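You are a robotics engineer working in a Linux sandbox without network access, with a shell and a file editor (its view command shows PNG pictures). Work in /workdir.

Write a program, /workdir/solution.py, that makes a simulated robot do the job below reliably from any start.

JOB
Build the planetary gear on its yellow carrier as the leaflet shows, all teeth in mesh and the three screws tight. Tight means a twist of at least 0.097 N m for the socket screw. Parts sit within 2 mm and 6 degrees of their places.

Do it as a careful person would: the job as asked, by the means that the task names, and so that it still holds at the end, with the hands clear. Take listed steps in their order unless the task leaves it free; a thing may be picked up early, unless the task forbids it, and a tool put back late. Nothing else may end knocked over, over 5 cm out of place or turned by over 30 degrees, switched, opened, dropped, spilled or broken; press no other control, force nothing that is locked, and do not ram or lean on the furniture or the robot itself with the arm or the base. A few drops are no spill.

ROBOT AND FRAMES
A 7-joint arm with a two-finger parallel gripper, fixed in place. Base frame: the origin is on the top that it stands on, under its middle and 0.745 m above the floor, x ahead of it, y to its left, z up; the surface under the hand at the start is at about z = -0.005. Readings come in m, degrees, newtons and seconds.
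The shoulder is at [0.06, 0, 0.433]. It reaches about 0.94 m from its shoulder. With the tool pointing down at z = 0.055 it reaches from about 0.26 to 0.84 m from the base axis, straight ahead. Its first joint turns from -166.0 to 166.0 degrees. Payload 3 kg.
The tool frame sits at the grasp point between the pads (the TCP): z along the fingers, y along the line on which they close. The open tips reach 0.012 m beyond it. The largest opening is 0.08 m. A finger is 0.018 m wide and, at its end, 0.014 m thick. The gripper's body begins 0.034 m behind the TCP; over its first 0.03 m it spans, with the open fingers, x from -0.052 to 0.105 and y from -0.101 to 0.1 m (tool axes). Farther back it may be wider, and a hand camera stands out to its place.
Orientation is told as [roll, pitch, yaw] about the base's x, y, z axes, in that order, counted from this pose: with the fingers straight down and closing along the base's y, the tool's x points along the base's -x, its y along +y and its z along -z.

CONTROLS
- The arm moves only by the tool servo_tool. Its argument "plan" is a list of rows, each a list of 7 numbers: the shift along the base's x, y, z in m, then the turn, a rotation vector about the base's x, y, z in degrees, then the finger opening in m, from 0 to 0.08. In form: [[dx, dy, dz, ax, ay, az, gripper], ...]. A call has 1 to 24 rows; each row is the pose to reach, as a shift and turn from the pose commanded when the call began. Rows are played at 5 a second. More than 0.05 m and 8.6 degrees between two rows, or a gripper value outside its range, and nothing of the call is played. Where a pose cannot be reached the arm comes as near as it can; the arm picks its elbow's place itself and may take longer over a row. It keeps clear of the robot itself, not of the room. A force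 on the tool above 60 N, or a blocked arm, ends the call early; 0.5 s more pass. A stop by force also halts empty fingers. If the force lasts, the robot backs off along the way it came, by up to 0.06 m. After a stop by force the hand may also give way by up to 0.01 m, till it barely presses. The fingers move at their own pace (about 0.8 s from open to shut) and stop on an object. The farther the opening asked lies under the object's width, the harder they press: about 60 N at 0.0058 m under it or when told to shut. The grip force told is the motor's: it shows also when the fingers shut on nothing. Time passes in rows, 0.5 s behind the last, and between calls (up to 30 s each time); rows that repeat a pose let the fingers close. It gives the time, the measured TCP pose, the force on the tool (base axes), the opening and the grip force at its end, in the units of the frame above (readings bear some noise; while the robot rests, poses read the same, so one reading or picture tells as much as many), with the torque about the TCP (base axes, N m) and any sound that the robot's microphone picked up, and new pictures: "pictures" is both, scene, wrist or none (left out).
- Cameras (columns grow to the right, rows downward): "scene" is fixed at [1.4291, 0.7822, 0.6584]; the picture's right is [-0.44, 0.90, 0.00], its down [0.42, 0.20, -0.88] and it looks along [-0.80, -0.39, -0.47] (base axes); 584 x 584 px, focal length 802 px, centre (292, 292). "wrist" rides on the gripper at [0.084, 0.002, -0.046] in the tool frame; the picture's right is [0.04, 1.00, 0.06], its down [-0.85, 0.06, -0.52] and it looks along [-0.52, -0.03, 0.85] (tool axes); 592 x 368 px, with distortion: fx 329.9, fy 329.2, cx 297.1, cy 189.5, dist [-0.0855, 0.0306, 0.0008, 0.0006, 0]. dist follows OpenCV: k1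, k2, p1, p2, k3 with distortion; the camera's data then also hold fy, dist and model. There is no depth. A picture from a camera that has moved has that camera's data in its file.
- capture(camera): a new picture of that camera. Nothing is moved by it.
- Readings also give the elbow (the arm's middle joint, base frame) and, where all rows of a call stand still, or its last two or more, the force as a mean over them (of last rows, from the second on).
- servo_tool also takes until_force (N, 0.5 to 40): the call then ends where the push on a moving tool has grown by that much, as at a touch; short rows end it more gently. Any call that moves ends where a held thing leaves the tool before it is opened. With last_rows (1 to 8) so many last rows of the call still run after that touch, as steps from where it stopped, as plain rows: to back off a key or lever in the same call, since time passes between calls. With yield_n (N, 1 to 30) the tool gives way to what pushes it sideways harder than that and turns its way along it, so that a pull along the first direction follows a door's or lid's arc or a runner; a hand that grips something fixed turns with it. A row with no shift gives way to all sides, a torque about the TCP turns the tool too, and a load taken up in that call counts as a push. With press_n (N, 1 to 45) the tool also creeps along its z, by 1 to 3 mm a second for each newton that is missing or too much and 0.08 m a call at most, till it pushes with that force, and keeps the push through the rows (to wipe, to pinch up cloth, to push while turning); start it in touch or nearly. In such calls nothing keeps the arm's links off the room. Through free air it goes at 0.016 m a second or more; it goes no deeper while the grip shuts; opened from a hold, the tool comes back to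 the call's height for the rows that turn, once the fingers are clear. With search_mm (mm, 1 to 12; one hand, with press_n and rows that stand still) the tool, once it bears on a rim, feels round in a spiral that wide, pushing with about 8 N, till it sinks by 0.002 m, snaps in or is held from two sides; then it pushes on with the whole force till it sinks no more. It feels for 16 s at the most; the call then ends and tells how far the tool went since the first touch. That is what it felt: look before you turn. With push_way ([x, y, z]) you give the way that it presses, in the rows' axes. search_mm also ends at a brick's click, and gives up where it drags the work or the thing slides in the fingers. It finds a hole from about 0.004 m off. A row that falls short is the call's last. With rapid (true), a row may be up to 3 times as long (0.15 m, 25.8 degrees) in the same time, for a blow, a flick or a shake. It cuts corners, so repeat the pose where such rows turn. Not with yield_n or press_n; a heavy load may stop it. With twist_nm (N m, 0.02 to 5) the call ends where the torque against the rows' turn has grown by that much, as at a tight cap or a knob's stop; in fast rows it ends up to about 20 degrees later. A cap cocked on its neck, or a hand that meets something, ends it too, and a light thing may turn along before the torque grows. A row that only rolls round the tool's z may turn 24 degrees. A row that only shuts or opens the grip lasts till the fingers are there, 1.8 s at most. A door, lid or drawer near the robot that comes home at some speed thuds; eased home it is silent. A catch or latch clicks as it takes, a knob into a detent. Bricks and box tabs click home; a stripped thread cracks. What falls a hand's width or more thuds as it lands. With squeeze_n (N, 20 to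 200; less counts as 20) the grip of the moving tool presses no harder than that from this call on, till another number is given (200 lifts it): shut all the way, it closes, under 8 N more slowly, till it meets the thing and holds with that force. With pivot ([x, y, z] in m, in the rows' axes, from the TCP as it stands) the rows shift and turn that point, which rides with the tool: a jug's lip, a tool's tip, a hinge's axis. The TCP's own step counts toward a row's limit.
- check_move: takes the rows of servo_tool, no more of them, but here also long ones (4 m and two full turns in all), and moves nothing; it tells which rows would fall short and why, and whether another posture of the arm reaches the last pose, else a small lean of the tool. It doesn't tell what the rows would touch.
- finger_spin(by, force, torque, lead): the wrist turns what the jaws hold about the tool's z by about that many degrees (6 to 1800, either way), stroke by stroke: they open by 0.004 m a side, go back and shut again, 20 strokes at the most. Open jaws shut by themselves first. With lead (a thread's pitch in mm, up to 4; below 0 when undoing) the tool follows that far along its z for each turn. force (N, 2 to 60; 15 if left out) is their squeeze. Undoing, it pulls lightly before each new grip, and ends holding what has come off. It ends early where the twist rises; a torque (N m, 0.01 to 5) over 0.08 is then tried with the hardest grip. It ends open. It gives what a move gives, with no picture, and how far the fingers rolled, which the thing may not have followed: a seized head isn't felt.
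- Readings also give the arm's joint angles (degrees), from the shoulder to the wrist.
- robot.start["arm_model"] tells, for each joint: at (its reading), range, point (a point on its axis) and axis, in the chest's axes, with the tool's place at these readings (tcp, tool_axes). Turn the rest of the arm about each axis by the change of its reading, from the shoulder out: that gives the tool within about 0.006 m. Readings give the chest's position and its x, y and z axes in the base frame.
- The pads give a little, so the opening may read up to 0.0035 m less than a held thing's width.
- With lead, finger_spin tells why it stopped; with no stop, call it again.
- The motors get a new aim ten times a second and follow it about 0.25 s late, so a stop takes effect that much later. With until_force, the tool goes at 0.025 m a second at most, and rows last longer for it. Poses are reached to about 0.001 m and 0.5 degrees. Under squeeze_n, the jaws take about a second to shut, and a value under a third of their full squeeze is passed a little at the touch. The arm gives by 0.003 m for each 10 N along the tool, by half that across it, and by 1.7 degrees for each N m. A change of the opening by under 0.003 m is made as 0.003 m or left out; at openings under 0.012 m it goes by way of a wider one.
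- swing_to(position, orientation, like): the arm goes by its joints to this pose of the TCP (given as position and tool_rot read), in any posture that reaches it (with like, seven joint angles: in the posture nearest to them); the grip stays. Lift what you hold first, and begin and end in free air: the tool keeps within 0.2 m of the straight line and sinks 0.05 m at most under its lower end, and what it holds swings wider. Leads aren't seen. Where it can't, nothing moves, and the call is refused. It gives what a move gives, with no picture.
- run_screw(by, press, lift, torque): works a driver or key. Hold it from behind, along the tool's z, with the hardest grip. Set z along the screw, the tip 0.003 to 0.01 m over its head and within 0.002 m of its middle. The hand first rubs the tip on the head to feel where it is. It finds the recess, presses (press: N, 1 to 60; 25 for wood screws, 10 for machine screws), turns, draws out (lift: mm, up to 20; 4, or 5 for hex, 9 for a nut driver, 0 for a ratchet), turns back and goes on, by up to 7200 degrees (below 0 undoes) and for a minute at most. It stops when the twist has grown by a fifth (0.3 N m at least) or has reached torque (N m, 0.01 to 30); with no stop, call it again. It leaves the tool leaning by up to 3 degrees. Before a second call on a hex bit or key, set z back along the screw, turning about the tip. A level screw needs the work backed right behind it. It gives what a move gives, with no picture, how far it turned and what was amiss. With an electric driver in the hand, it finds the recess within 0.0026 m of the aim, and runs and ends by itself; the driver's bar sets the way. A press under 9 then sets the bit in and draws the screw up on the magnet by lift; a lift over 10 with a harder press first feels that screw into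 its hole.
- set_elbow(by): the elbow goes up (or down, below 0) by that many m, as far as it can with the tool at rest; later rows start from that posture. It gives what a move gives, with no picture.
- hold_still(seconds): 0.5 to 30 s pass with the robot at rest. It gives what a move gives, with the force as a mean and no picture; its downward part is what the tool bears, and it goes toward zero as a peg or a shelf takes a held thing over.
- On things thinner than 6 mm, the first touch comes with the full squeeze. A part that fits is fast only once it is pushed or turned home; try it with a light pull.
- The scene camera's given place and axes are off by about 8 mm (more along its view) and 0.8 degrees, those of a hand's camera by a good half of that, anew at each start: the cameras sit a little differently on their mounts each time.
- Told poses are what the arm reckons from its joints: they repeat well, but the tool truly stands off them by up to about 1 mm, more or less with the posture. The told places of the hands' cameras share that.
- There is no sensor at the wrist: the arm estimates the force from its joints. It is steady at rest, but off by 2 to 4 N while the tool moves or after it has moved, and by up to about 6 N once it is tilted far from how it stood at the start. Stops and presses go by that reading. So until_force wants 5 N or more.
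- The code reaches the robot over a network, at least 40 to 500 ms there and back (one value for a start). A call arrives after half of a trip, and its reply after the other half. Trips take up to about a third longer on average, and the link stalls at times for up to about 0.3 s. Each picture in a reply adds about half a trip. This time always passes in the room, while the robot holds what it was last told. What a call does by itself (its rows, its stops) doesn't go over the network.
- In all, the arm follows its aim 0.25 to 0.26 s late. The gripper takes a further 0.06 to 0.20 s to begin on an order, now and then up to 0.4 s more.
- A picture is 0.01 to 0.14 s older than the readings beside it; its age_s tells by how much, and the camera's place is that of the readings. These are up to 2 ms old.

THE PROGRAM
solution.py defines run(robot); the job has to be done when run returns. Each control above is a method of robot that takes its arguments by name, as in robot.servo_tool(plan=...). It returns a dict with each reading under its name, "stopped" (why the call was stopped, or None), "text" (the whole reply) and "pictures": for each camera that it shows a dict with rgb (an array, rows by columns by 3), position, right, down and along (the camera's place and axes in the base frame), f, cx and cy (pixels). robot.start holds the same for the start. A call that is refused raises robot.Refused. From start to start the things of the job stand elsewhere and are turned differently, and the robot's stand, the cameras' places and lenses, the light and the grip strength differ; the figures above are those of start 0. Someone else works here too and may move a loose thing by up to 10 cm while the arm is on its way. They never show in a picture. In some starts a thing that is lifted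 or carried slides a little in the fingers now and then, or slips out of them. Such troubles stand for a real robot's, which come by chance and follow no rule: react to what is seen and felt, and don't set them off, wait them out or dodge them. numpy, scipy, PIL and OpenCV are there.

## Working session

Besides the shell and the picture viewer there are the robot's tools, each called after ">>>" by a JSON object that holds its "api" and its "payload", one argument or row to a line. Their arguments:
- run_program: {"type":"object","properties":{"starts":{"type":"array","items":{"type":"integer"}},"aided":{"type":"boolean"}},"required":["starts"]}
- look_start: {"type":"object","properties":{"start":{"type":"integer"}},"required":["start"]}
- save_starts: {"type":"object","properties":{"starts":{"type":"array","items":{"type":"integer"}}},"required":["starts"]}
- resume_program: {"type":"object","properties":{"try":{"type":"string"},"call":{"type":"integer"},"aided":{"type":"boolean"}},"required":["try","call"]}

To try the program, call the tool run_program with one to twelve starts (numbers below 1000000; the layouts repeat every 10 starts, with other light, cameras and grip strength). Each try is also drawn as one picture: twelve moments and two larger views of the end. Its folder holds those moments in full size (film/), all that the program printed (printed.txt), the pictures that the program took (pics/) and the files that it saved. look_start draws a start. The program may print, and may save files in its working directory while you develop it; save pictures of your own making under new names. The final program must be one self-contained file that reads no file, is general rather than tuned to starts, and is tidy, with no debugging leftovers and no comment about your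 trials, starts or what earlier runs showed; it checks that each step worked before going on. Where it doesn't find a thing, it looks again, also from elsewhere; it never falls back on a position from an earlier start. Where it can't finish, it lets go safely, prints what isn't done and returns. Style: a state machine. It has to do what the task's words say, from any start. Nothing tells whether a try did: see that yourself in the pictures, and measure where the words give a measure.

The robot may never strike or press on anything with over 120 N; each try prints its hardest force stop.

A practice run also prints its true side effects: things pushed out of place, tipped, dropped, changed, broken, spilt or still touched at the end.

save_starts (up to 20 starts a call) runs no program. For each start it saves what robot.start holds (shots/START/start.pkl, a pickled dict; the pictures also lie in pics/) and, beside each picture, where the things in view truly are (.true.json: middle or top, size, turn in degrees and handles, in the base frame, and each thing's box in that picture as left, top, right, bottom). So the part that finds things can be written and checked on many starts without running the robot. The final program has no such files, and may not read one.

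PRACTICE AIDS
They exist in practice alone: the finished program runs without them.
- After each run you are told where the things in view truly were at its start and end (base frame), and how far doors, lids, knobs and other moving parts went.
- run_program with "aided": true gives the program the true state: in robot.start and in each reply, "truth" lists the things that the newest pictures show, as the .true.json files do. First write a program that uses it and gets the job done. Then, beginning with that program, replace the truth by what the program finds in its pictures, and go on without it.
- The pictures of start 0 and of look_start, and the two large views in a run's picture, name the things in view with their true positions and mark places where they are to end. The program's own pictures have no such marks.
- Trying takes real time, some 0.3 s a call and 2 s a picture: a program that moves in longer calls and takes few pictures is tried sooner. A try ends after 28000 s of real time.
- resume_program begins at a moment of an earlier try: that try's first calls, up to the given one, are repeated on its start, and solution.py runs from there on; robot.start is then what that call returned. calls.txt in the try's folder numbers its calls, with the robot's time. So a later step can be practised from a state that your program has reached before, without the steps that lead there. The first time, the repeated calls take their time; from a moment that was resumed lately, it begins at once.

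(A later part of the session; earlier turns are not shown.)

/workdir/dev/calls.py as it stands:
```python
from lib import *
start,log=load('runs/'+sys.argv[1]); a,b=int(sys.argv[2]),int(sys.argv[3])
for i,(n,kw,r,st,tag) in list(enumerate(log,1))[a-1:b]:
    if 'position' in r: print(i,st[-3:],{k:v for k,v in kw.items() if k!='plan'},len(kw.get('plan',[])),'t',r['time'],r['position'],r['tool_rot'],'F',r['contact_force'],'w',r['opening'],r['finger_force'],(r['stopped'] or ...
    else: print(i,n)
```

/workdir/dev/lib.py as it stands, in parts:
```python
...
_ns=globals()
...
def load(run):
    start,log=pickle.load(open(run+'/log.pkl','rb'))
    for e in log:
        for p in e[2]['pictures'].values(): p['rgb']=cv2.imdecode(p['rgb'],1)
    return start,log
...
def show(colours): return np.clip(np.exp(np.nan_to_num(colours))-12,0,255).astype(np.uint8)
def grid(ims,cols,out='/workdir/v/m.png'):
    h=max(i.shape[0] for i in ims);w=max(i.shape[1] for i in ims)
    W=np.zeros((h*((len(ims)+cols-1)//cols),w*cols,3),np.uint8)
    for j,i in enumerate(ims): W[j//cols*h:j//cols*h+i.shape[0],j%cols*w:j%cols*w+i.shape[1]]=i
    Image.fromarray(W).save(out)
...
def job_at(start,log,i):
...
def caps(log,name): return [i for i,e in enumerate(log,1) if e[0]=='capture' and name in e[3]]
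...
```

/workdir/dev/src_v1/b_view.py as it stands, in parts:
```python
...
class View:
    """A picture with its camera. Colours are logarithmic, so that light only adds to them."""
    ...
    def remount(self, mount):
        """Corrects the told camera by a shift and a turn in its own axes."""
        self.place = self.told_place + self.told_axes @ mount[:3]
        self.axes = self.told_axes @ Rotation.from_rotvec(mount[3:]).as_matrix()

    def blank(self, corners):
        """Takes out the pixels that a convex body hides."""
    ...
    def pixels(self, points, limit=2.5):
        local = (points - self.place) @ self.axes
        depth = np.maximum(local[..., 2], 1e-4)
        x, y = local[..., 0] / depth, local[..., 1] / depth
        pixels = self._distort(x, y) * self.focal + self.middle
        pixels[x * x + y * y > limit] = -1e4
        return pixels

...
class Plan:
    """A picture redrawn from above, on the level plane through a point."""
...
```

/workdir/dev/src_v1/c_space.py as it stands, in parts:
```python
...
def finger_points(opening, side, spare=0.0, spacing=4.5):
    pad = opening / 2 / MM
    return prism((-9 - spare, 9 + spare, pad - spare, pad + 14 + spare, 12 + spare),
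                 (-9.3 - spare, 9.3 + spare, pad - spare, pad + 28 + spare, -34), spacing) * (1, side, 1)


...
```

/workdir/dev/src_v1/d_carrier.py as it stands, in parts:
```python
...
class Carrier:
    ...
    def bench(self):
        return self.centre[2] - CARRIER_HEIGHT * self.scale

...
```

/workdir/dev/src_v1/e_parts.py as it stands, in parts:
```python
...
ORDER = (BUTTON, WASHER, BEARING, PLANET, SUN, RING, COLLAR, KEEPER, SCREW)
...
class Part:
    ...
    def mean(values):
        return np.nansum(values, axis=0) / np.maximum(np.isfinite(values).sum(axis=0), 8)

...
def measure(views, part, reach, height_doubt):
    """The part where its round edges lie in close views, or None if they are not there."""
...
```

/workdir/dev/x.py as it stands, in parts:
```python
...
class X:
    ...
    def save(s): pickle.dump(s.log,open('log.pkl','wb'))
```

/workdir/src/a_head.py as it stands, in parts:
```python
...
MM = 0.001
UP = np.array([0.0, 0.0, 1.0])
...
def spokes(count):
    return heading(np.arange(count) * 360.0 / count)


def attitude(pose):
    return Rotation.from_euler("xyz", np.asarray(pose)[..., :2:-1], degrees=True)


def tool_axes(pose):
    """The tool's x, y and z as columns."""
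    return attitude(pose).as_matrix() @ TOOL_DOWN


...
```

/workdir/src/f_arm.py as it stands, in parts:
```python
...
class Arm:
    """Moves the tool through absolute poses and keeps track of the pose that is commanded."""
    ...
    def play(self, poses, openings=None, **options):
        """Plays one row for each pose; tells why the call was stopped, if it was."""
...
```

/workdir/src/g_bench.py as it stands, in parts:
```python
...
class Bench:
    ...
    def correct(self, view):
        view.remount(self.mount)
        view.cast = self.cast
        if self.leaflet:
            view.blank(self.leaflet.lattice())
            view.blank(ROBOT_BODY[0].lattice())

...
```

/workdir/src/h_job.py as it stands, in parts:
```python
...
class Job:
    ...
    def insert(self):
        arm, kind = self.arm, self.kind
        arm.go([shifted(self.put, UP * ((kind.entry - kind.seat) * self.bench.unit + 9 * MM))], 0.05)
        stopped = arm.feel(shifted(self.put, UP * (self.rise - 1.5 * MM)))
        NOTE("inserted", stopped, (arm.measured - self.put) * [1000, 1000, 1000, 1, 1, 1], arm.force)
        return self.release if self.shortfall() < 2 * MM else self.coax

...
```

View /workdir/v/m.png

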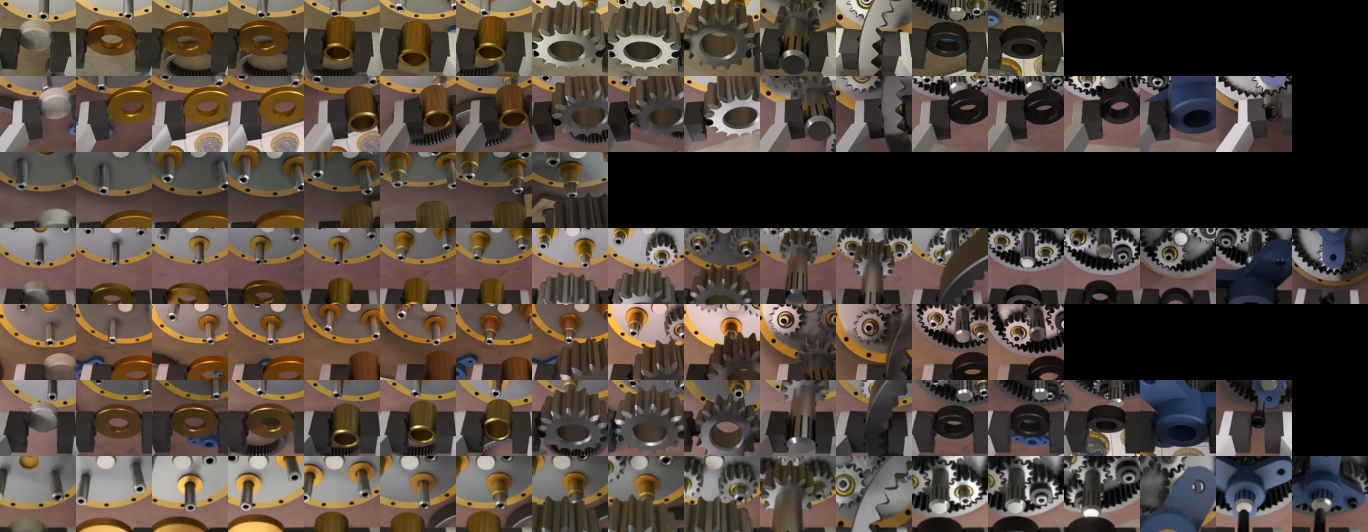

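```bash
cd /workdir; python3 - <<'EOF'
import sys; sys.path.insert(0,'dev')
from lib import *
start,log=load('runs/016_start24')
ims=[]
for i,sl in ((512,17),(585,0)):
    j=job_at(start,log,i); v=View(log[i-1][2]['pictures']['wrist']); j.bench.correct(v)
    im=cv2.resize(log[i-1][2]['pictures']['wrist']['rgb'],None,fx=3,fy=3,interpolation=cv2.INTER_CUBIC)
    u=j.bench.unit; pose=j.arm.pose
    for rad,dep in ((6,0),(8,2),(17.5,42.5),(17.5,62.5)):
        pts=(j.part.top+(spokes(36)*rad-UP*dep)*u-UP*sl*MM-j.pick[:3])@tool_axes(j.pick)@tool_axes(pose).T+pose[:3]
        for p in v.pixels(pts): cv2.circle(im,tuple((p*3+1).round().astype(int).tolist()),1,(0,255,0),-1)
    ims.append(im[560:,600:1120])
grid(ims,2)
EOF
grep -n "button" -A6 runs/007_start0/notes.txt | grep -v stock | cut -c1-150 | head -12; python3 dev/calls.py 007_start0 1 400 | grep -B3 -A1 "w 0.0 " | head -8 | cut -c1-170
```

```text
--
--
45:75 ===== thrust button 0
46-75 plan 3.8100389402671393 Hold(pitch=0, twist=0) [  0.5772   0.1982   0.0097 138.       0.       0.    ]
47:81 measure thrust button [0.5769 0.1963 0.0025] moved [-1.5299  0.6374 -0.5425] bias [0.127] support 0.89
48-81    turn 0.0 1.0
49-81 replan 3.9241229946923877 Hold(pitch=0, twist=0) [  0.5769   0.1963   0.0092 138.       0.       0.    ]
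50-87 grasped 18.446630860614196 [-0.2763 -0.0947  0.0068  0.2     0.2    -0.1   ] [-0.55 -0.79 -0.91]
51-89    ! servo_tool ['grasp', 'go', 'follow', 'play'] stopped in row 3: the held thing left the tool; the commanded pose is now the measured one Non
52-89 Traceback (most recent call last):
53-  File "solution.py", line 1339, in run
```

View /workdir/v/m.png

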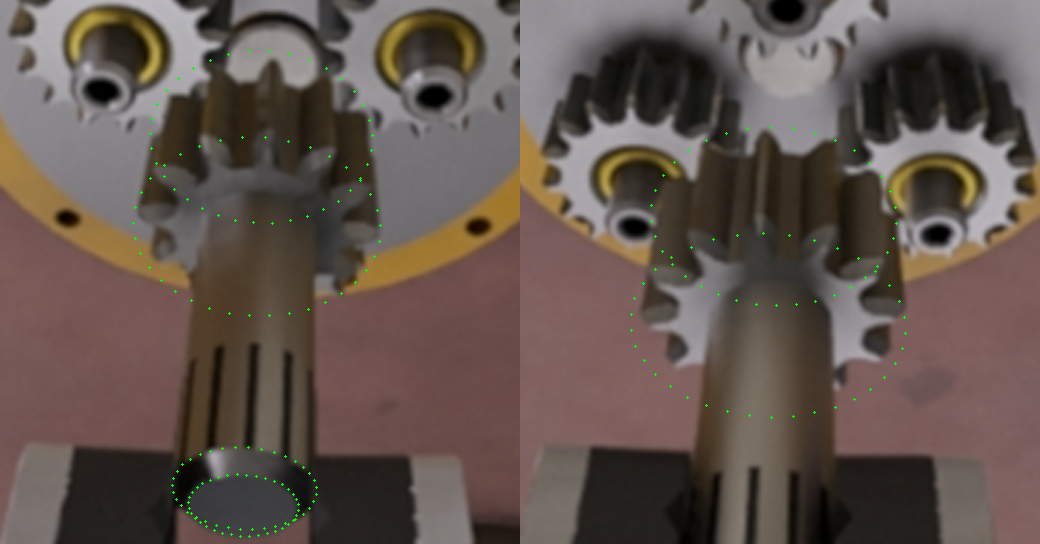

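```bash
cd /workdir; for s in 21 22 24 25 26 27; do echo $s $(grep "^[0-9]* ring " runs/016_start$s/notes.txt | cut -d' ' -f3) $(grep -A8 "===== ring" runs/016_start$s/notes.txt | grep "replan\|fitting" | tail -2| sed 's/\[.*\]//; s/^[0-9]* //') $(grep cpu runs/016_start$s/notes.txt); done; cd dev; python3 - <<'EOF'
from lib import *
import collections
for s in (21,26,27):
    start,log=pickle.load(open(f'../runs/016_start{s}/log.pkl','rb'))
    d=collections.Counter(); t=collections.Counter(); prev=log[0][2]['real']; pt=0
    for e in log[:540]:
        d[e[3][1]]+=e[2]['real']-prev; prev=e[2]['real']
        if 'time' in e[2]: t[e[3][1]]+=e[2]['time']-pt; pt=e[2]['time']
    print(s,{k:(round(v),round(t[k])) for k,v in d.most_common(9)})
# tracking error on free moves
import re
print(set(re.sub(r'[\d.]+','#',e[2]['stopped'] or '') for e in log))
EOF
```

```text
21 -0.034 0.266 0.266 replan 6.632 Hold(pitch=44, twist=90) fitting 2.492 0.01 457 cpu 102
22 0.141 0.241 0.241 replan 6.431 Hold(pitch=44, twist=90) fitting 2.46 0.01 1089 cpu 204
24 0.5457 0.5457 0.4457 replan 4.463 Hold(pitch=6, twist=90) fitting 3.26 0.013 1214 cpu 548
25 0.2416 0.3416 0.2416 replan 5.525 Hold(pitch=38, twist=90) fitting 2.008 0.007 461 cpu 102
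26 0.4603 0.5603 0.5603 replan 4.721 Hold(pitch=12, twist=90) fitting 2.731 0.013 996 cpu 134
27 0.2382 0.2382 0.3382 replan 6.456 Hold(pitch=44, twist=90) fitting 2.339 0.01 1415 cpu 159
21 {'coax': (357, 66), 'look_at_part': (226, 100), 'grasp': (163, 174), 'find_parts': (123, 51), 'carry': (77, 62), 'release': (71, 64), 'insert': (70, 51), 'calibrate_camera': (35, 30), 'press_ring': (32, 21)}
26 {'run_down': (478, 147), 'look_at_part': (260, 147), 'grasp': (212, 237), 'carry': (121, 100), 'release': (115, 92), 'find_parts': (113, 51), 'insert': (106, 67), 'coax': (77, 30), 'press_ring': (34, 23)}
27 {'run_down': (458, 136), 'look_at_part': (243, 153), 'grasp': (224, 244), 'release': (154, 103), 'carry': (133, 108), 'insert': (132, 76), 'find_parts': (116, 53), 'press_ring': (39, 24), 'calibrate_camera': (35, 35)}
{'', "stopped in row #: the force on the tool changed by as much as was asked; the commanded pose now lies on the row's line, as far along as the tool got", 'stopped in row #: the force on the tool passed its limit at # N (the readings are from after the stop); the commanded pose is now the measured one'}
```

```bash
cd /workdir/dev; python3 - <<'EOF'
from lib import *
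start,log=pickle.load(open(f'../runs/016_start27/log.pkl','rb'))
class R:
    def servo_tool(self,**k): return self.next
r=R(); r.start=start; a=Arm(r); offs=[]
for i,e in enumerate(log[:630],1):
    if e[0]=='swing_to':
        a.reading=e[2]; a.pose=np.array([*e[1]['position'],*e[1]['orientation'][::-1]])
    if e[0]!='servo_tool': continue
    rows=np.array(e[1]['plan']); r.next=e[2]
    eul=(Rotation.from_rotvec(rows[:,3:6],degrees=True)*attitude(a.pose)).as_euler('xyz',degrees=True)[:,::-1]
    eul[:,0]=np.unwrap(np.append(a.pose[3],eul[:,0]),period=360)[1:]
    s=a.play(np.column_stack([a.pose[:3]+rows[:,:3],eul]),rows[:,6])
    if not s and 'follow' in e[3] and np.allclose(rows[-1],rows[-2]): offs.append((i,e[3][1],(a.measured-a.pose)*[1000,1000,1000,1,1,1],'until_force' in e[1]))
o=np.array([x[2] for x in offs]); print(len(o),o.mean(0),o.std(0),np.percentile(np.linalg.norm(o[:,:3],axis=1),[50,90,99]))
print('lag1',[round(np.corrcoef(o[1:,k],o[:-1,k])[0,1],2) for k in range(6)])
for x in offs:
    if np.linalg.norm(x[2][:3])>1.0 or np.abs(x[2][3:]).max()>.8: print(x[0],x[1],x[2].round(1))
for x in offs[100:118]: print(x[0],x[1],x[2].round(1),x[3])
EOF
```

```text
264 [ 0.2467  0.1711 -0.0173  0.034  -0.1114 -0.0436] [0.4015 0.4279 0.3154 0.1614 0.1654 0.1546] [0.656  1.0194 1.2523]
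lag1 [0.46, 0.58, 0.12, 0.77, 0.78, 0.79]
77 look_at_part [ 0.5 -0.7  0.6  0.1 -0.1  0.1]
98 look_at_part [ 0.8 -0.6  0.3  0.1 -0.1  0.2]
138 insert [ 0.9 -0.7 -0.6  0.2 -0.2 -0. ]
152 grasp [ 1.1 -0.3  0.4  0.2 -0.2 -0. ]
153 grasp [ 0.9  0.2  0.4  0.2 -0.2 -0. ]
155 grasp [ 1.  -0.2 -0.4  0.2 -0.2 -0. ]
170 look_at_part [ 0.8 -0.4 -0.6  0.2 -0.  -0. ]
177 grasp [ 0.8 -0.2  0.5  0.1 -0.  -0.1]
187 insert [ 0.8  0.1  1.1 -0.1 -0.3 -0. ]
191 release [ 0.9 -0.2  0.3  0.2 -0.3  0.1]
221 look_at_part [ 1.1  0.1  0.4  0.5 -0.2  0.1]
237 release [ 0.6  1.   0.2  0.  -0.  -0. ]
247 grasp [ 0.1  1.1 -0.1 -0.2 -0.  -0. ]
248 grasp [ 0.5  1.   0.4 -0.1 -0.  -0. ]
251 grasp [ 0.4  1.   0.  -0.1 -0.  -0. ]
258 insert [ 0.2  1.   0.2  0.1  0.1 -0.1]
309 release [ 0.3  0.9 -0.2  0.  -0.1  0.1]
320 grasp [ 0.5  1.1 -0.   0.  -0.1  0.1]
329 carry [-0.   1.  -0.4  0.1  0.1 -0.2]
331 insert [ 0.4  0.9  0.6  0.1  0.1 -0.2]
343 grasp [ 0.3  1.  -0.1 -0.1  0.1 -0. ]
349 grasp [ 0.9  0.6  0.2 -0.2 -0.  -0.3]
351 carry [ 1.   0.3 -0.3 -0.   0.3 -0.1]
356 insert [ 0.1  0.9 -0.4  0.1  0.2 -0.1]
371 press_ring [ 0.2  1.2 -0.2  0.1 -0.1 -0.1]
396 insert [ 0.5  0.3  1.5 -0.1 -0.1  0.2]
412 grasp [ 0.7  0.6  0.8  0.1 -0.1  0. ]
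418 carry [ 0.5  0.9  0.3 -0.  -0.1  0. ]
457 grasp [ 0.8  0.7  0.2 -0.2 -0.3 -0.1]
461 grasp [ 1.   0.5 -0.1 -0.1 -0.3 -0.1]
469 carry [ 1.   0.2  0.1  0.  -0.3 -0.2]
612 find_parts [-0.6 -0.9 -0.1 -0.1 -0.5 -0.2]
223 grasp [ 0.9  0.3  0.1  0.5 -0.1  0. ] False
224 grasp [ 0.2  0.3  0.2  0.5 -0.1  0. ] True
225 grasp [ 0.5  0.4 -0.6  0.5 -0.2  0.1] True
227 grasp [ 0.5 -0.1 -0.   0.5 -0.1  0. ] False
228 grasp [ 0.3  0.5 -0.4  0.5 -0.2  0. ] False
230 carry [ 0.6 -0.  -0.2  0.  -0.1 -0. ] False
233 carry [ 0.1  1.   0.1  0.  -0.  -0. ] False
234 insert [ 0.8  0.4  0.1  0.  -0.  -0. ] False
237 release [ 0.6  1.   0.2  0.  -0.  -0. ] False
239 release [ 0.2  0.3  0.2  0.  -0.   0.1] False
242 look_at_part [ 0.1  0.2 -0.   0.1 -0.   0.1] False
245 look_at_part [ 0.4  0.5  0.  -0.  -0.  -0. ] False
247 grasp [ 0.1  1.1 -0.1 -0.2 -0.  -0. ] False
248 grasp [ 0.5  1.   0.4 -0.1 -0.  -0. ] True
249 grasp [ 0.3  0.2  0.1 -0.1 -0.  -0. ] True
251 grasp [ 0.4  1.   0.  -0.1 -0.  -0. ] False
252 grasp [ 0.5 -0.2  0.3 -0.1 -0.  -0. ] False
254 carry [-0.2  0.5  0.6 -0.1  0.2  0.1] False
```

```bash
cd /workdir/dev; cat > mset.py <<'EOF'
# collects look_at_part views of runs -> mset.pkl
from lib import *
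out=pickle.load(open('mset.pkl','rb')) if os.path.exists('mset.pkl') else {}
for run in sys.argv[1:]:
    start,log=pickle.load(open(f'{run}/log.pkl','rb'))
    c=caps(log,'look_at_part'); groups={}
    for i in c:
        p=log[i-1][4]['part']; groups.setdefault((p[0],*p[1]),[]).append(i)
    for g in groups.values():
        if len(g)>=2:
            g=g[:2]; out[(os.path.basename(run),g[1])]=({k:v for k,v in start.items() if k!='pictures'},[(log[i-1][2],log[i-1][4]) for i in g])
pickle.dump(out,open('mset.pkl','wb')); print(len(out))
EOF
python3 mset.py ../runs/016_start2[1-9]
cat >> lib.py <<'EOF'
def mcase(case):
    views=[]
    for r,s in case[1]:
        p=dict(r['pictures']['wrist']); p['rgb']=cv2.imdecode(p['rgb'],1); v=View(p); v.remount(s['mount']); v.cast=s['cast']
        for side in (1,-1): v.blank(finger_points(s['width'],side,1.5)@tool_axes(s['pose']).T+s['pose'][:3])
        views.append(v)
    k=next(k for k in ORDER if k.name==s['part'][0])
    return views,Part(k,*s['part'][1:4])
EOF
cat > m4.py <<'EOF'
from lib import *
import lib
S=pickle.load(open('mset.pkl','rb')); ims=[]; rows=[]
notes=[]; lib._ns['NOTE']=lambda *a: notes.append(a)
for key,case in S.items():
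    if sys.argv[1] not in case[1][0][1]['part'][0] or len(sys.argv)>2 and not key[0].startswith(sys.argv[2]): continue
    views,part=mcase(case); notes.clear(); f=measure(views,part,7*MM,2*MM); n=notes[0]
    rows.append(f"{key[0][9:]}/{key[1]} z{n[4][2]:.1f} b{np.round(n[6],1)} s{n[8]}"+('' if f else ' FAIL'))
    for v in views:
        R=min(part.kind.edges[0][0]*1.5+4,70)*part.unit; im=show(Plan(v,n[2],R,2*R/109).colours).copy(); cv2.putText(im,f'{key[0][9:]}/{key[1]}',(1,9),0,.33,(0,255,0)); cv2.drawMarker(im,(55,55),(255,0,0),0,5); ims.append(im)
print(' | '.join(rows)); grid(ims[:72],12)
EOF
python3 m4.py planet
```

```text
123
21/254 z0.3 b[0.] s0.93 | 21/278 z-0.0 b[0.] s0.96 | 21/302 z0.0 b[-0.] s0.5 | 22/312 z0.1 b[-0.] s0.92 | 22/336 z0.6 b[-0.1] s0.92 | 22/360 z-0.0 b[-0.] s0.69 | 23/251 z-0.8 b[-0.8] s0.78 | 23/275 z0.9 b[-0.1] s0.56 | 24/248 z-2.4 b[-0.1] s0.28 FAIL | 24/295 z-0.9 b[-0.2] s0.89 | 24/320 z-1.0 b[-0.2] s0.82 | 24/344 z-0.8 b[-0.6] s0.82 | 25/255 z-2.8 b[-0.7] s0.92 | 25/280 z-0.3 b[-0.1] s0.54 | 25/305 z-1.5 b[-0.7] s0.58 | 26/249 z-0.9 b[-0.7] s0.71 | 26/273 z-2.6 b[-0.7] s0.71 | 26/297 z-0.2 b[-0.1] s0.72 | 27/246 z-2.5 b[-0.7] s0.9 | 27/270 z-2.0 b[-0.8] s0.9 | 27/294 z-1.7 b[-0.7] s0.83
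```

View /workdir/v/m.png

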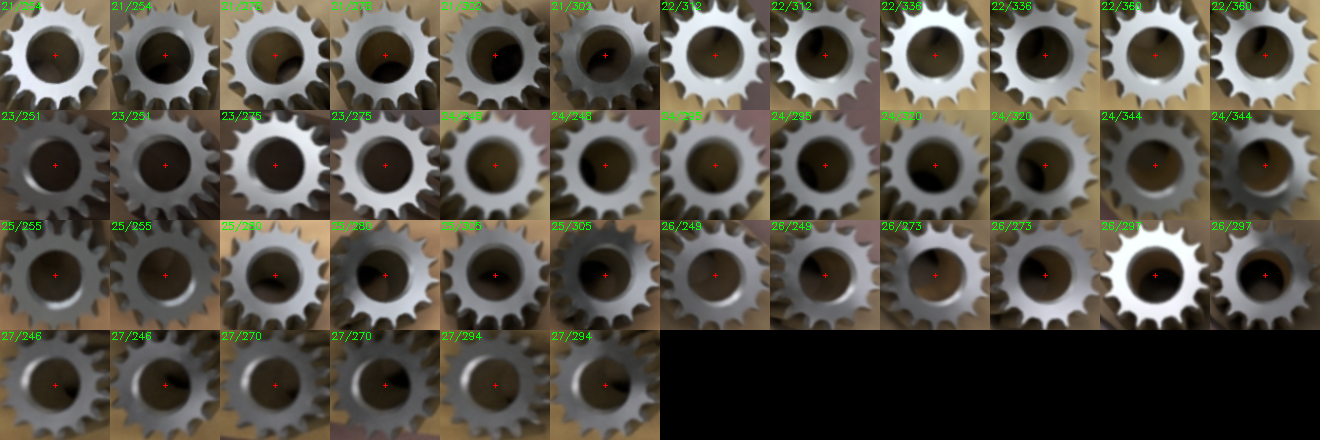

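```bash
cd /workdir/dev; python3 m4.py sun; cp ../v/m.png ../v/a.png; python3 m4.py screw;  cp ../v/m.png ../v/b.png; python3 m4.py bearing; python3 -c "
from lib import *
a=[np.array(Image.open(f'../v/{n}.png')) for n in 'abm']; a[2]=a[2][:330]; Image.fromarray(np.vstack([x[:,:1320] for x in a])).save('../v/m.png')"
```

```text
21/326 z-1.0 b[0.] s0.94 | 22/384 z-0.1 b[0.] s0.97 | 24/368 z-2.9 b[-0.4] s0.51 FAIL | 24/451 z0.1 b[0.] s0.68 | 24/503 z-0.5 b[-0.] s0.62 | 24/576 z-0.1 b[-0.] s1.0 | 25/329 z-0.3 b[0.1] s0.94 | 26/321 z-0.6 b[-0.] s0.97 | 27/318 z-1.0 b[0.] s0.79
22/549 z1.3 b[-0.1] s1.06 | 24/742 z1.9 b[0.1] s0.83 | 26/479 z0.3 b[-0.1] s1.03 | 27/485 z-2.0 b[0.2] s0.5 | 27/899 z-2.3 b[0.1] s0.58
21/180 z0.3 b[-0.2] s0.79 | 21/205 z0.2 b[-0.2] s0.83 | 21/230 z0.2 b[-0.] s0.65 | 22/184 z-0.8 b[-0.3] s0.85 | 22/209 z-0.8 b[-0.1] s0.65 | 22/264 z-0.9 b[-0.2] s0.9 | 22/288 z0.8 b[-0.2] s0.68 | 23/177 z0.3 b[-0.3] s0.86 | 23/202 z0.4 b[-0.3] s0.83 | 23/226 z-0.1 b[-0.2] s0.6 | 24/174 z-0.2 b[-0.2] s0.64 | 24/198 z-0.1 b[-0.2] s0.74 | 24/223 z-1.1 b[-0.1] s0.79 | 25/181 z-1.9 b[-0.2] s0.99 | 25/205 z-0.6 b[-0.3] s0.96 | 25/230 z-2.2 b[-0.1] s0.79 | 26/176 z-0.2 b[-0.2] s0.85 | 26/201 z-0.4 b[-0.2] s0.82 | 26/225 z-0.9 b[-0.2] s0.85 | 27/174 z0.1 b[-0.3] s0.79 | 27/198 z-0.6 b[-0.4] s0.83 | 27/222 z-1.6 b[-0.4] s0.85
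```

View /workdir/v/m.png

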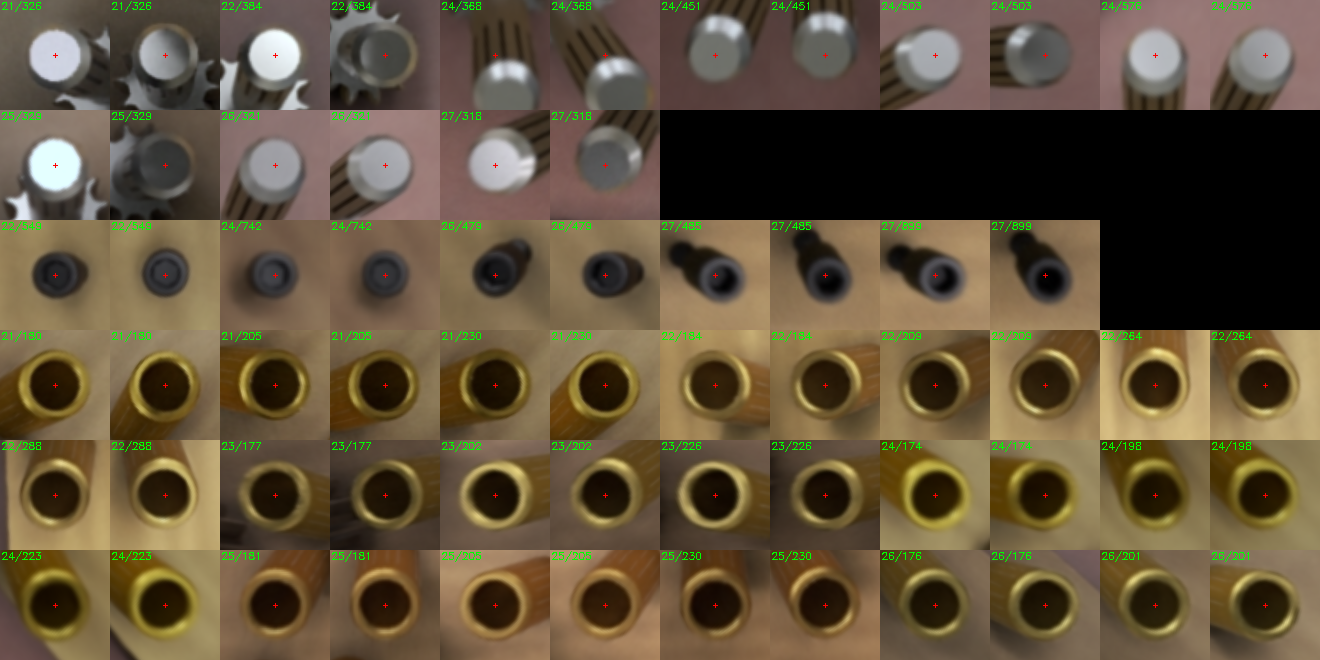

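```bash
cd /workdir && ls . src dev && cat build.sh nv.sh && cat src/a_head.py src/b_view.py src/c_space.py
```

```text
.:
build.sh
dev
mont.py
nv.sh
pics
runs
shots
solution.py
src
start0
v

dev:
cache.pkl
cache.py
cal0.npy
calls.py
ed.py
exp.py
exp1.py
g0.py
g1.py
g2.py
g3.py
g4.py
g5.py
k1.py
layouts.pkl
layouts2.pkl
leaf.pkl
lib.py
m1.py
m2.py
m3.py
m4.py
mkres.py
mset.pkl
mset.py
p1.py
pics.py
res.pkl
res.py
s1.py
s2.py
s3.py
s4.py
s5.py
s6.py
s7.py
spy.py
src_v1
t1.py
t_survey.py
tw.py
x.py

src:
a_head.py
b_view.py
c_space.py
d_carrier.py
e_parts.py
e_tleaf.py
f_arm.py
g_bench.py
h_job.py
#!/bin/bash
# build.sh dev [extra files] | final
cd /workdir
if [ "$1" = final ]; then cat src/*.py | grep -v '^ *NOTE(' > solution.py
else shift; cat src/*.py "$@" dev/spy.py > solution.py; fi
python3 -c "import ast;ast.parse(open('solution.py').read())"; wc -l solution.py
#!/bin/bash
grep -v "would fall\|stock\|^[0-9]* plan \|key Box\| turn 0.0\|^[0-9]* carrier 0.115 0 (\|'taken'\|every row is\|! [a-z_]* {'stops so\|sank and bears again, or is held" /workdir/runs/$1/notes.txt | sed 's/thrust //; s/needle //; s/ gear//; s/spacer //; s/socket //; s/Hold(pitch=/(/; s/twist=//' | cut -c1-${2:-150}
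"""Builds the planetary stage on its yellow carrier, in the order of the leaflet.

A pose is [x, y, z, yaw, pitch, roll] in metres and degrees in the base frame. Sizes of the
kit are nominal; they are multiplied by the scale that is measured on the carrier.
"""
from dataclasses import dataclass, field, replace

import cv2
import numpy as np
from scipy import ndimage
from scipy.optimize import least_squares
from scipy.spatial.transform import Rotation

MM = 0.001
UP = np.array([0.0, 0.0, 1.0])

# The robot.
SHOULDER = np.array([0.06, 0.0])
TOOL_DOWN = np.diag([-1.0, 1.0, -1.0])
TIP = 12 * MM
PAD_HALF = 8.5 * MM
WIDE_OPEN = 80 * MM
SURVEY_HEIGHT = 0.3
BENCH_GUESS = -5 * MM

# The carrier; heights count from its face.
CARRIER_HEIGHT = 20 * MM
CARRIER_RADIUS = 76.5 * MM
BOLT_CIRCLE = 70 * MM
BOLT_HOLE = 3.1 * MM
PIN_CIRCLE = 34 * MM
PIN_RADIUS = 6 * MM
PIN_HEIGHT = 36 * MM

# What else stands on the bench.
LEAFLET_SIZE = np.array([0.40, 0.30, 0.14])
LEAFLET_SLOPE = 60.5
KEY_OFFSET, KEY_HEIGHT, KEY_HANDLE = 92, 110, (9, 30, 9)  # mm, from the middle screw
TALLEST_PART = 70 * MM

# Screwing; angles in degrees, twists in N m.
SCREW_HEAD = 6 * MM
SCREW_LEAD = 1 * MM
STROKE = 56
LAST_STROKE = 14
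TIGHT = 0.11


class Trouble(Exception):
    """A step did not work."""


def heading(degrees):
    """Level unit vectors at these angles."""
    angle = np.radians(degrees)
    return np.stack([np.cos(angle), np.sin(angle), np.zeros_like(angle)], axis=-1)


def bearing(vector):
    return np.degrees(np.arctan2(vector[..., 1], vector[..., 0]))


def wrap(degrees, period=360.0):
    return (degrees + period / 2) % period - period / 2


def apart(a, b):
    """Distance as seen from above."""
    return np.linalg.norm(np.asarray(a)[..., :2] - np.asarray(b)[..., :2], axis=-1)


def spokes(count):
    return heading(np.arange(count) * 360.0 / count)


def attitude(pose):
    return Rotation.from_euler("xyz", np.asarray(pose)[..., :2:-1], degrees=True)


def tool_axes(pose):
    """The tool's x, y and z as columns."""
    return attitude(pose).as_matrix() @ TOOL_DOWN


def shifted(pose, shift):
    moved = np.array(pose, dtype=float)
    moved[..., :3] += shift
    return moved


# ---------------------------------------------------------------------------- pictures

class View:
    """A picture with its camera. Colours are logarithmic, so that light only adds to them."""

    def __init__(self, picture):
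        self.told_place = np.array(picture["position"], dtype=float)
        axes = np.array([picture["right"], picture["down"], picture["along"]]).T
        self.told_axes = Rotation.from_matrix(axes).as_matrix()
        self.place, self.axes = self.told_place, self.told_axes
        self.focal = np.array([picture["f"], picture.get("fy", picture["f"])])
        self.middle = np.array([picture["cx"], picture["cy"]]) - 0.5
        self.dist = np.array(picture.get("dist", np.zeros(5)), dtype=float)
        smooth = cv2.GaussianBlur(np.asarray(picture["rgb"], dtype=np.float32), (0, 0), 0.6)
        self.image = np.log(smooth + 12)
        self.cast = np.zeros(3, dtype=np.float32)

    def remount(self, mount):
        """Corrects the told camera by a shift and a turn in its own axes."""
        self.place = self.told_place + self.told_axes @ mount[:3]
        self.axes = self.told_axes @ Rotation.from_rotvec(mount[3:]).as_matrix()

    def blank(self, corners):
        """Takes out the pixels that a convex body hides."""
        pixels = self.pixels(corners, limit=9.0)
        pixels = pixels[pixels[:, 0] > -9000]
        if len(pixels) > 2:
            mask = np.zeros(self.image.shape[:2], np.uint8)
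            cv2.fillConvexPoly(mask, cv2.convexHull(pixels.astype(np.int32)), 1)
            self.image[mask > 0] = np.nan

    def _distort(self, x, y):
        k1, k2, p1, p2, k3 = self.dist
        r2 = x * x + y * y
        gain = 1 + r2 * (k1 + r2 * (k2 + r2 * k3))
        return np.stack([x * gain + 2 * p1 * x * y + p2 * (r2 + 2 * x * x),
                         y * gain + p1 * (r2 + 2 * y * y) + 2 * p2 * x * y], axis=-1)

    def pixels(self, points, limit=2.5):
        local = (points - self.place) @ self.axes
        depth = np.maximum(local[..., 2], 1e-4)
        x, y = local[..., 0] / depth, local[..., 1] / depth
        pixels = self._distort(x, y) * self.focal + self.middle
        pixels[x * x + y * y > limit] = -1e4
        return pixels

    def rays(self, pixels):
        wanted = (np.asarray(pixels) - self.middle) / self.focal
        plain = wanted.copy()
        for _ in range(10):
            plain += wanted - self._distort(plain[..., 0], plain[..., 1])
        return np.concatenate([plain, np.ones_like(plain[..., :1])], axis=-1) @ self.axes.T

    def to_height(self, points, height):
        """Slides points along their lines of sight to another height."""
        sight = points - self.place
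        return self.place + sight * (height - self.place[2]) / sight[..., 2:]

    def colours(self, points):
        """The colour seen at each point; NaN where it is out of view."""
        pixels = self.pixels(points).astype(np.float32).reshape(-1, 2)
        rows = np.resize(pixels, (len(pixels) // 512 + 1, 512, 2))
        seen = cv2.remap(self.image, rows, None, cv2.INTER_LINEAR, borderValue=(np.nan,) * 3)
        return (seen.reshape(-1, 3)[:len(pixels)] - self.cast).reshape(points.shape)

    def grain(self, point):
        """The size of a pixel at that point."""
        return np.linalg.norm(point - self.place) / self.focal[0]


class Plan:
    """A picture redrawn from above, on the level plane through a point."""

    def __init__(self, view, centre, reach, step):
        ticks = np.arange(-reach, reach + step / 2, step)
        x, y = np.meshgrid(ticks, ticks)
        self.points = np.stack([x, y, np.zeros_like(x)], axis=-1) + centre
        self.colours = view.colours(self.points)
        self.step = step

    def around(self, layer, radius, count):
        """For every cell, the layer's values at so many places on a circle round it."""
        layer = np.ascontiguousarray(layer, dtype=np.float32)
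        flags = cv2.INTER_LINEAR | cv2.WARP_INVERSE_MAP
        return np.array([cv2.warpAffine(layer, np.array([[1, 0, x], [0, 1, y]]), layer.shape,
                                        flags=flags, borderValue=np.nan)
                         for x, y, _ in spokes(count) * radius / self.step])

    def peaks(self, score, least, spacing, most):
        """The best local maxima of a score, as (value, point)."""
        score = np.nan_to_num(score, nan=-9.0)
        tops = ndimage.maximum_filter(score, 2 * int(spacing / self.step) + 1)
        chosen = (score == tops) & (score > least)
        order = np.argsort(-score[chosen])[:most]
        return list(zip(score[chosen][order], self.points[chosen][order]))


def yellowness(colours):
    return np.minimum(colours[..., 0], colours[..., 1]) - colours[..., 2]


def mixed(change, mix):
    """A change of colour along a mix of red, green and blue; with no mix, its size."""
    return np.linalg.norm(change, axis=-1) if mix is None else change @ mix


def share(contrast, enough):
    """How far a contrast is there all round (first axis), from 0 to 1."""
    return np.clip(np.nan_to_num(contrast) / enough, -0.5, 1).mean(axis=0)


def trace_circle(view, centre, radius, slack, mix, count):
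    """Edge points near a level circle. A mix of colours rises outward there."""
    step = min(view.grain(centre) / 3, slack / 4)
    offsets = np.arange(-slack, slack + step / 2, step)
    ways = spokes(count)
    profile = np.exp(view.colours(centre + ways[:, None] * (radius + offsets)[:, None]))
    slope = ndimage.gaussian_filter1d(profile, 1.5, axis=1, order=1, mode="nearest")
    slope = mixed(slope, mix)
    seen = np.isfinite(slope).all(axis=1)
    slope = np.nan_to_num(slope)
    best = slope.argmax(axis=1)
    inner = np.clip(best, 1, len(offsets) - 2)
    before, top, after = (slope[np.arange(count), inner + k] for k in (-1, 0, 1))
    fine = 0.5 * (after - before) / np.maximum(2 * top - before - after, 1e-6)
    good = seen & (best == inner) & (top * view.grain(centre) / step > 1.5)
    return (centre + ways * (radius + offsets[inner] + fine * step)[:, None])[good]


def fit_circle(points, centre, radius):
    """Middle, radius and scatter of the level circle through most of the points."""
    guess = np.array([centre[0], centre[1], radius])
    weight = np.ones(len(points))
    for _ in range(8):
        distance = apart(points, guess)
        slopes = np.column_stack([(points[:, :2] - guess[:2]) / distance[:, None], np.ones(len(points))])
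        miss = distance - guess[2]
        change = np.linalg.lstsq(slopes * weight[:, None], miss * weight, rcond=1e-3)[0]
        guess += change
        miss = np.abs(miss - slopes @ change)
        weight = 1 / np.hypot(1, miss / (1.5 * np.median(miss) + 0.03 * MM))
    return np.array([guess[0], guess[1], centre[2]]), guess[2], np.median(miss)


# ---------------------------------------------------------------------------- room to move

@dataclass
class Post:
    """An upright cylinder or tube that reaches down to the bench."""
    top: np.ndarray
    radius: float
    bore: float = -1.0

    def distance(self, points):
        out = np.hypot(points[..., 0] - self.top[0], points[..., 1] - self.top[1])
        side = np.maximum(out - self.radius, self.bore - out)
        over = points[..., 2] - self.top[2]
        return np.hypot(np.maximum(side, 0), np.maximum(over, 0)) + np.minimum(np.maximum(side, over), 0)


@dataclass
class Box:
    centre: np.ndarray
    half: tuple
    axes: np.ndarray = field(default_factory=lambda: np.eye(3))

    def distance(self, points):
        out = np.abs((points - self.centre) @ self.axes) - self.half
        return np.linalg.norm(np.maximum(out, 0), axis=-1) + np.minimum(out.max(axis=-1), 0)

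    def lattice(self):
        ticks = np.array(np.meshgrid(*[np.linspace(-1, 1, 11)] * 3)).reshape(3, -1).T
        return self.centre + ticks * self.half @ self.axes.T


ROBOT_BODY = [
    Box(np.array([-0.01, 0.045, 0.088]), (0.16, 0.175, 0.015)),
    Post(np.array([0.0, 0.0, 0.08]), 0.125),
    Post(np.array([*SHOULDER, 0.125]), 0.074),
    Post(np.array([*SHOULDER, 0.5]), 0.062),
    Box(np.array([*SHOULDER, 0.42]), (0.085, 0.085, 0.09)),
]


def prism(low, high, spacing):
    """Points on the skin of a body between two rectangles (x from, x to, y from, y to, z)."""
    low, high = np.array(low), np.array(high)
    sizes = (low[1] - low[0], low[3] - low[2], high[4] - low[4])
    u, v, w = np.meshgrid(*(np.linspace(0, 1, int(abs(size) / spacing) + 2) for size in sizes))
    skin = (u % 1 == 0) | (v % 1 == 0) | (w == 0)
    u, v, cut = u[skin], v[skin], low + w[skin][:, None] * (high - low)
    return np.column_stack([cut[:, 0] + u * (cut[:, 1] - cut[:, 0]),
                            cut[:, 2] + v * (cut[:, 3] - cut[:, 2]), cut[:, 4]]) * MM


def finger_points(opening, side, spare=0.0, spacing=4.5):
    pad = opening / 2 / MM
    return prism((-9 - spare, 9 + spare, pad - spare, pad + 14 + spare, 12 + spare),
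                 (-9.3 - spare, 9.3 + spare, pad - spare, pad + 28 + spare, -34), spacing) * (1, side, 1)


class Body:
    """The arm's kinematics and the hand's shape."""

    def __init__(self, start):
        model = start["arm_model"]
        chest, axes = np.array(start["chest position"]), np.array(start["chest axes"])
        self.rest = np.radians(model["at"])
        self.limits = np.radians(model["range"])
        self.joint_points = np.array(model["point"]) @ axes + chest
        self.joint_axes = np.array(model["axis"]) @ axes
        self.tcp = np.array(start["position"])
        self.tool = tool_axes(np.concatenate([self.tcp, start["tool_rot"][::-1]]))
        camera = View(start["pictures"]["wrist"])
        self.lens = (camera.place - self.tcp) @ self.tool
        self.lens_axes = self.tool.T @ camera.axes
        housing = prism((-16, 16, -16, 16, 4), (-16, 16, -16, 16, -30), 8) @ self.lens_axes.T + self.lens
        self.hand = np.concatenate([
            prism((-21, 21, -102, 102, -34), (-32, 32, -103, 103, -110), 9),
            prism((-52, -20, -18, 18, -46), (-52, -20, -18, 18, -90), 9),
            prism((-48, 48, -90, 60, -110), (-52, 52, -60, 60, -250), 25),
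            np.linspace((0.03, 0, -0.095), housing.mean(axis=0), 8), housing])

    def forward(self, joints):
        """Joint points, joint axes, TCP and tool axes for rows of joint angles."""
        turn, shift = np.tile(np.eye(3), (len(joints), 1, 1)), np.zeros((len(joints), 3))
        points, axes = [], []
        for point, axis, angle in zip(self.joint_points, self.joint_axes, (joints - self.rest).T):
            points.append(turn @ point + shift)
            axes.append(turn @ axis)
            turn = turn @ Rotation.from_rotvec(angle[:, None] * axis).as_matrix()
            shift = points[-1] - turn @ point
        return np.stack(points, axis=1), np.stack(axes, axis=1), turn @ self.tcp + shift, turn @ self.tool

    def solve(self, poses):
        """Joint angles (degrees) with the elbow up for rows of poses, and which of them are reached."""
        azimuth = bearing(poses[:, :2] - SHOULDER)
        joints = np.tile([0.0, 25, 0, 120, 0, 35, 0], (len(poses), 1))
        joints[:, 0], joints[:, 6] = azimuth, azimuth - poses[:, 3]
        joints, wanted = np.radians(joints), tool_axes(poses)
        low, high = self.limits[:, 0] + 0.03, self.limits[:, 1] - 0.03
        low[3] = np.radians(33)
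        ease = np.array([1, 1, 0.5, 1, 1, 1, 1])
        for _ in range(25):
            points, axes, tcp, tool = self.forward(joints)
            twist = Rotation.from_matrix(wanted @ tool.transpose(0, 2, 1)).as_rotvec()
            miss = np.hstack([poses[:, :3] - tcp, 0.3 * twist])
            slopes = np.concatenate([np.cross(axes, tcp[:, None] - points), 0.3 * axes], axis=2) * ease[:, None]
            pull = np.linalg.solve(slopes.transpose(0, 2, 1) @ slopes + 2e-4 * np.eye(6), miss[..., None])
            change = (slopes @ pull)[..., 0] * ease
            change /= np.maximum(1, np.abs(change).max(axis=1, keepdims=True) / 0.35)
            joints = np.clip(joints + change, low, high)
        return np.degrees(joints), np.linalg.norm(miss, axis=1) < 0.5 * MM

    def strain(self, poses, obstacles):
        """How awkward each pose is for the arm; infinite if it is out of reach or a link would touch."""
        joints, reached = self.solve(poses)
        points = self.forward(np.radians(joints))[0]
        forearm = np.linspace(points[:, 3], points[:, 5], 6, axis=1)
        for obstacle in obstacles:
            reached &= obstacle.distance(forearm).min(axis=1) > 0.055
        limits = np.degrees(self.limits)
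        margin = np.minimum(joints - limits[:, 0], limits[:, 1] - joints)
        cost = (np.maximum(0, 1 - margin / 20) ** 2).sum(axis=1) + (joints[:, 2] / 60) ** 2
        cost += np.maximum(0, (55 - joints[:, 3]) / 20) ** 2 + (joints[:, 4] / 120) ** 2
        return np.where(reached, cost, np.inf)

    def clearance(self, poses, opening, obstacles, load=None, enough=0.03):
        """The least gap between the obstacles and the hand (with a load in tool axes) at each pose."""
        groups = [(finger_points(opening, 1), 0), (finger_points(opening, -1), 0), (self.hand, 2 * MM)]
        if load is not None:
            groups.append((load, 0))
        axes = tool_axes(poses).transpose(0, 2, 1)
        gaps = np.full(len(poses), enough)
        for skin, spare in groups:
            for patch in np.array_split(skin, len(skin) // 150 + 1):
                middle = patch.mean(axis=0)
                size = np.linalg.norm(patch - middle, axis=1).max() + spare
                middles = middle @ axes + poses[:, :3]
                for obstacle in obstacles:
                    near = np.flatnonzero((obstacle.distance(middles) - size < gaps) & (gaps > -2 * MM))
                    if len(near):
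                        points = patch @ axes[near] + poses[near, None, :3]
                        gaps[near] = np.minimum(gaps[near], obstacle.distance(points).min(axis=1) - spare)
        return gaps

    def with_lens_at(self, place, poses):
        """The poses shifted so that the hand's camera is at that place."""
        return shifted(poses, place - poses[..., :3] - tool_axes(poses) @ self.lens)

    def aimed_at(self, point, distance, poses):
        """The poses shifted so that the point lies in the middle of the picture."""
        return self.with_lens_at(point - tool_axes(poses) @ self.lens_axes[:, 2] * distance, poses)


def poses_at(point, yaws, pitches):
    """All these attitudes at one point, with the yaw in the range of the wrist."""
    middle = bearing(point[:2] - SHOULDER) + 45
    return np.array([[*point, middle + wrap(yaw - middle), pitch, 0.0] for pitch in pitches for yaw in yaws])


def line(start, goal):
    return np.linspace(start, goal, int(np.linalg.norm(goal[:3] - start[:3]) / 0.015) + 2)


def arc(start, goal, height):
    """Poses from one to another: up to a height, round the robot's column, and down."""
    ends = np.array([start, goal])
    count = int(max(apart(start, goal) / 0.015, np.abs(goal[3:] - start[3:]).max() / 8)) + 2
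    level = np.linspace(start, goal, count)
    radii = np.linspace(*apart(ends, SHOULDER), count)
    level[:, :2] = SHOULDER + heading(np.linspace(*bearing(ends[:, :2] - SHOULDER), count))[:, :2] * radii[:, None]
    level[:, 2] = np.maximum(level[:, 2], height)
    return np.vstack([line(start, level[0]), level[1:], line(level[-1], goal)])
```

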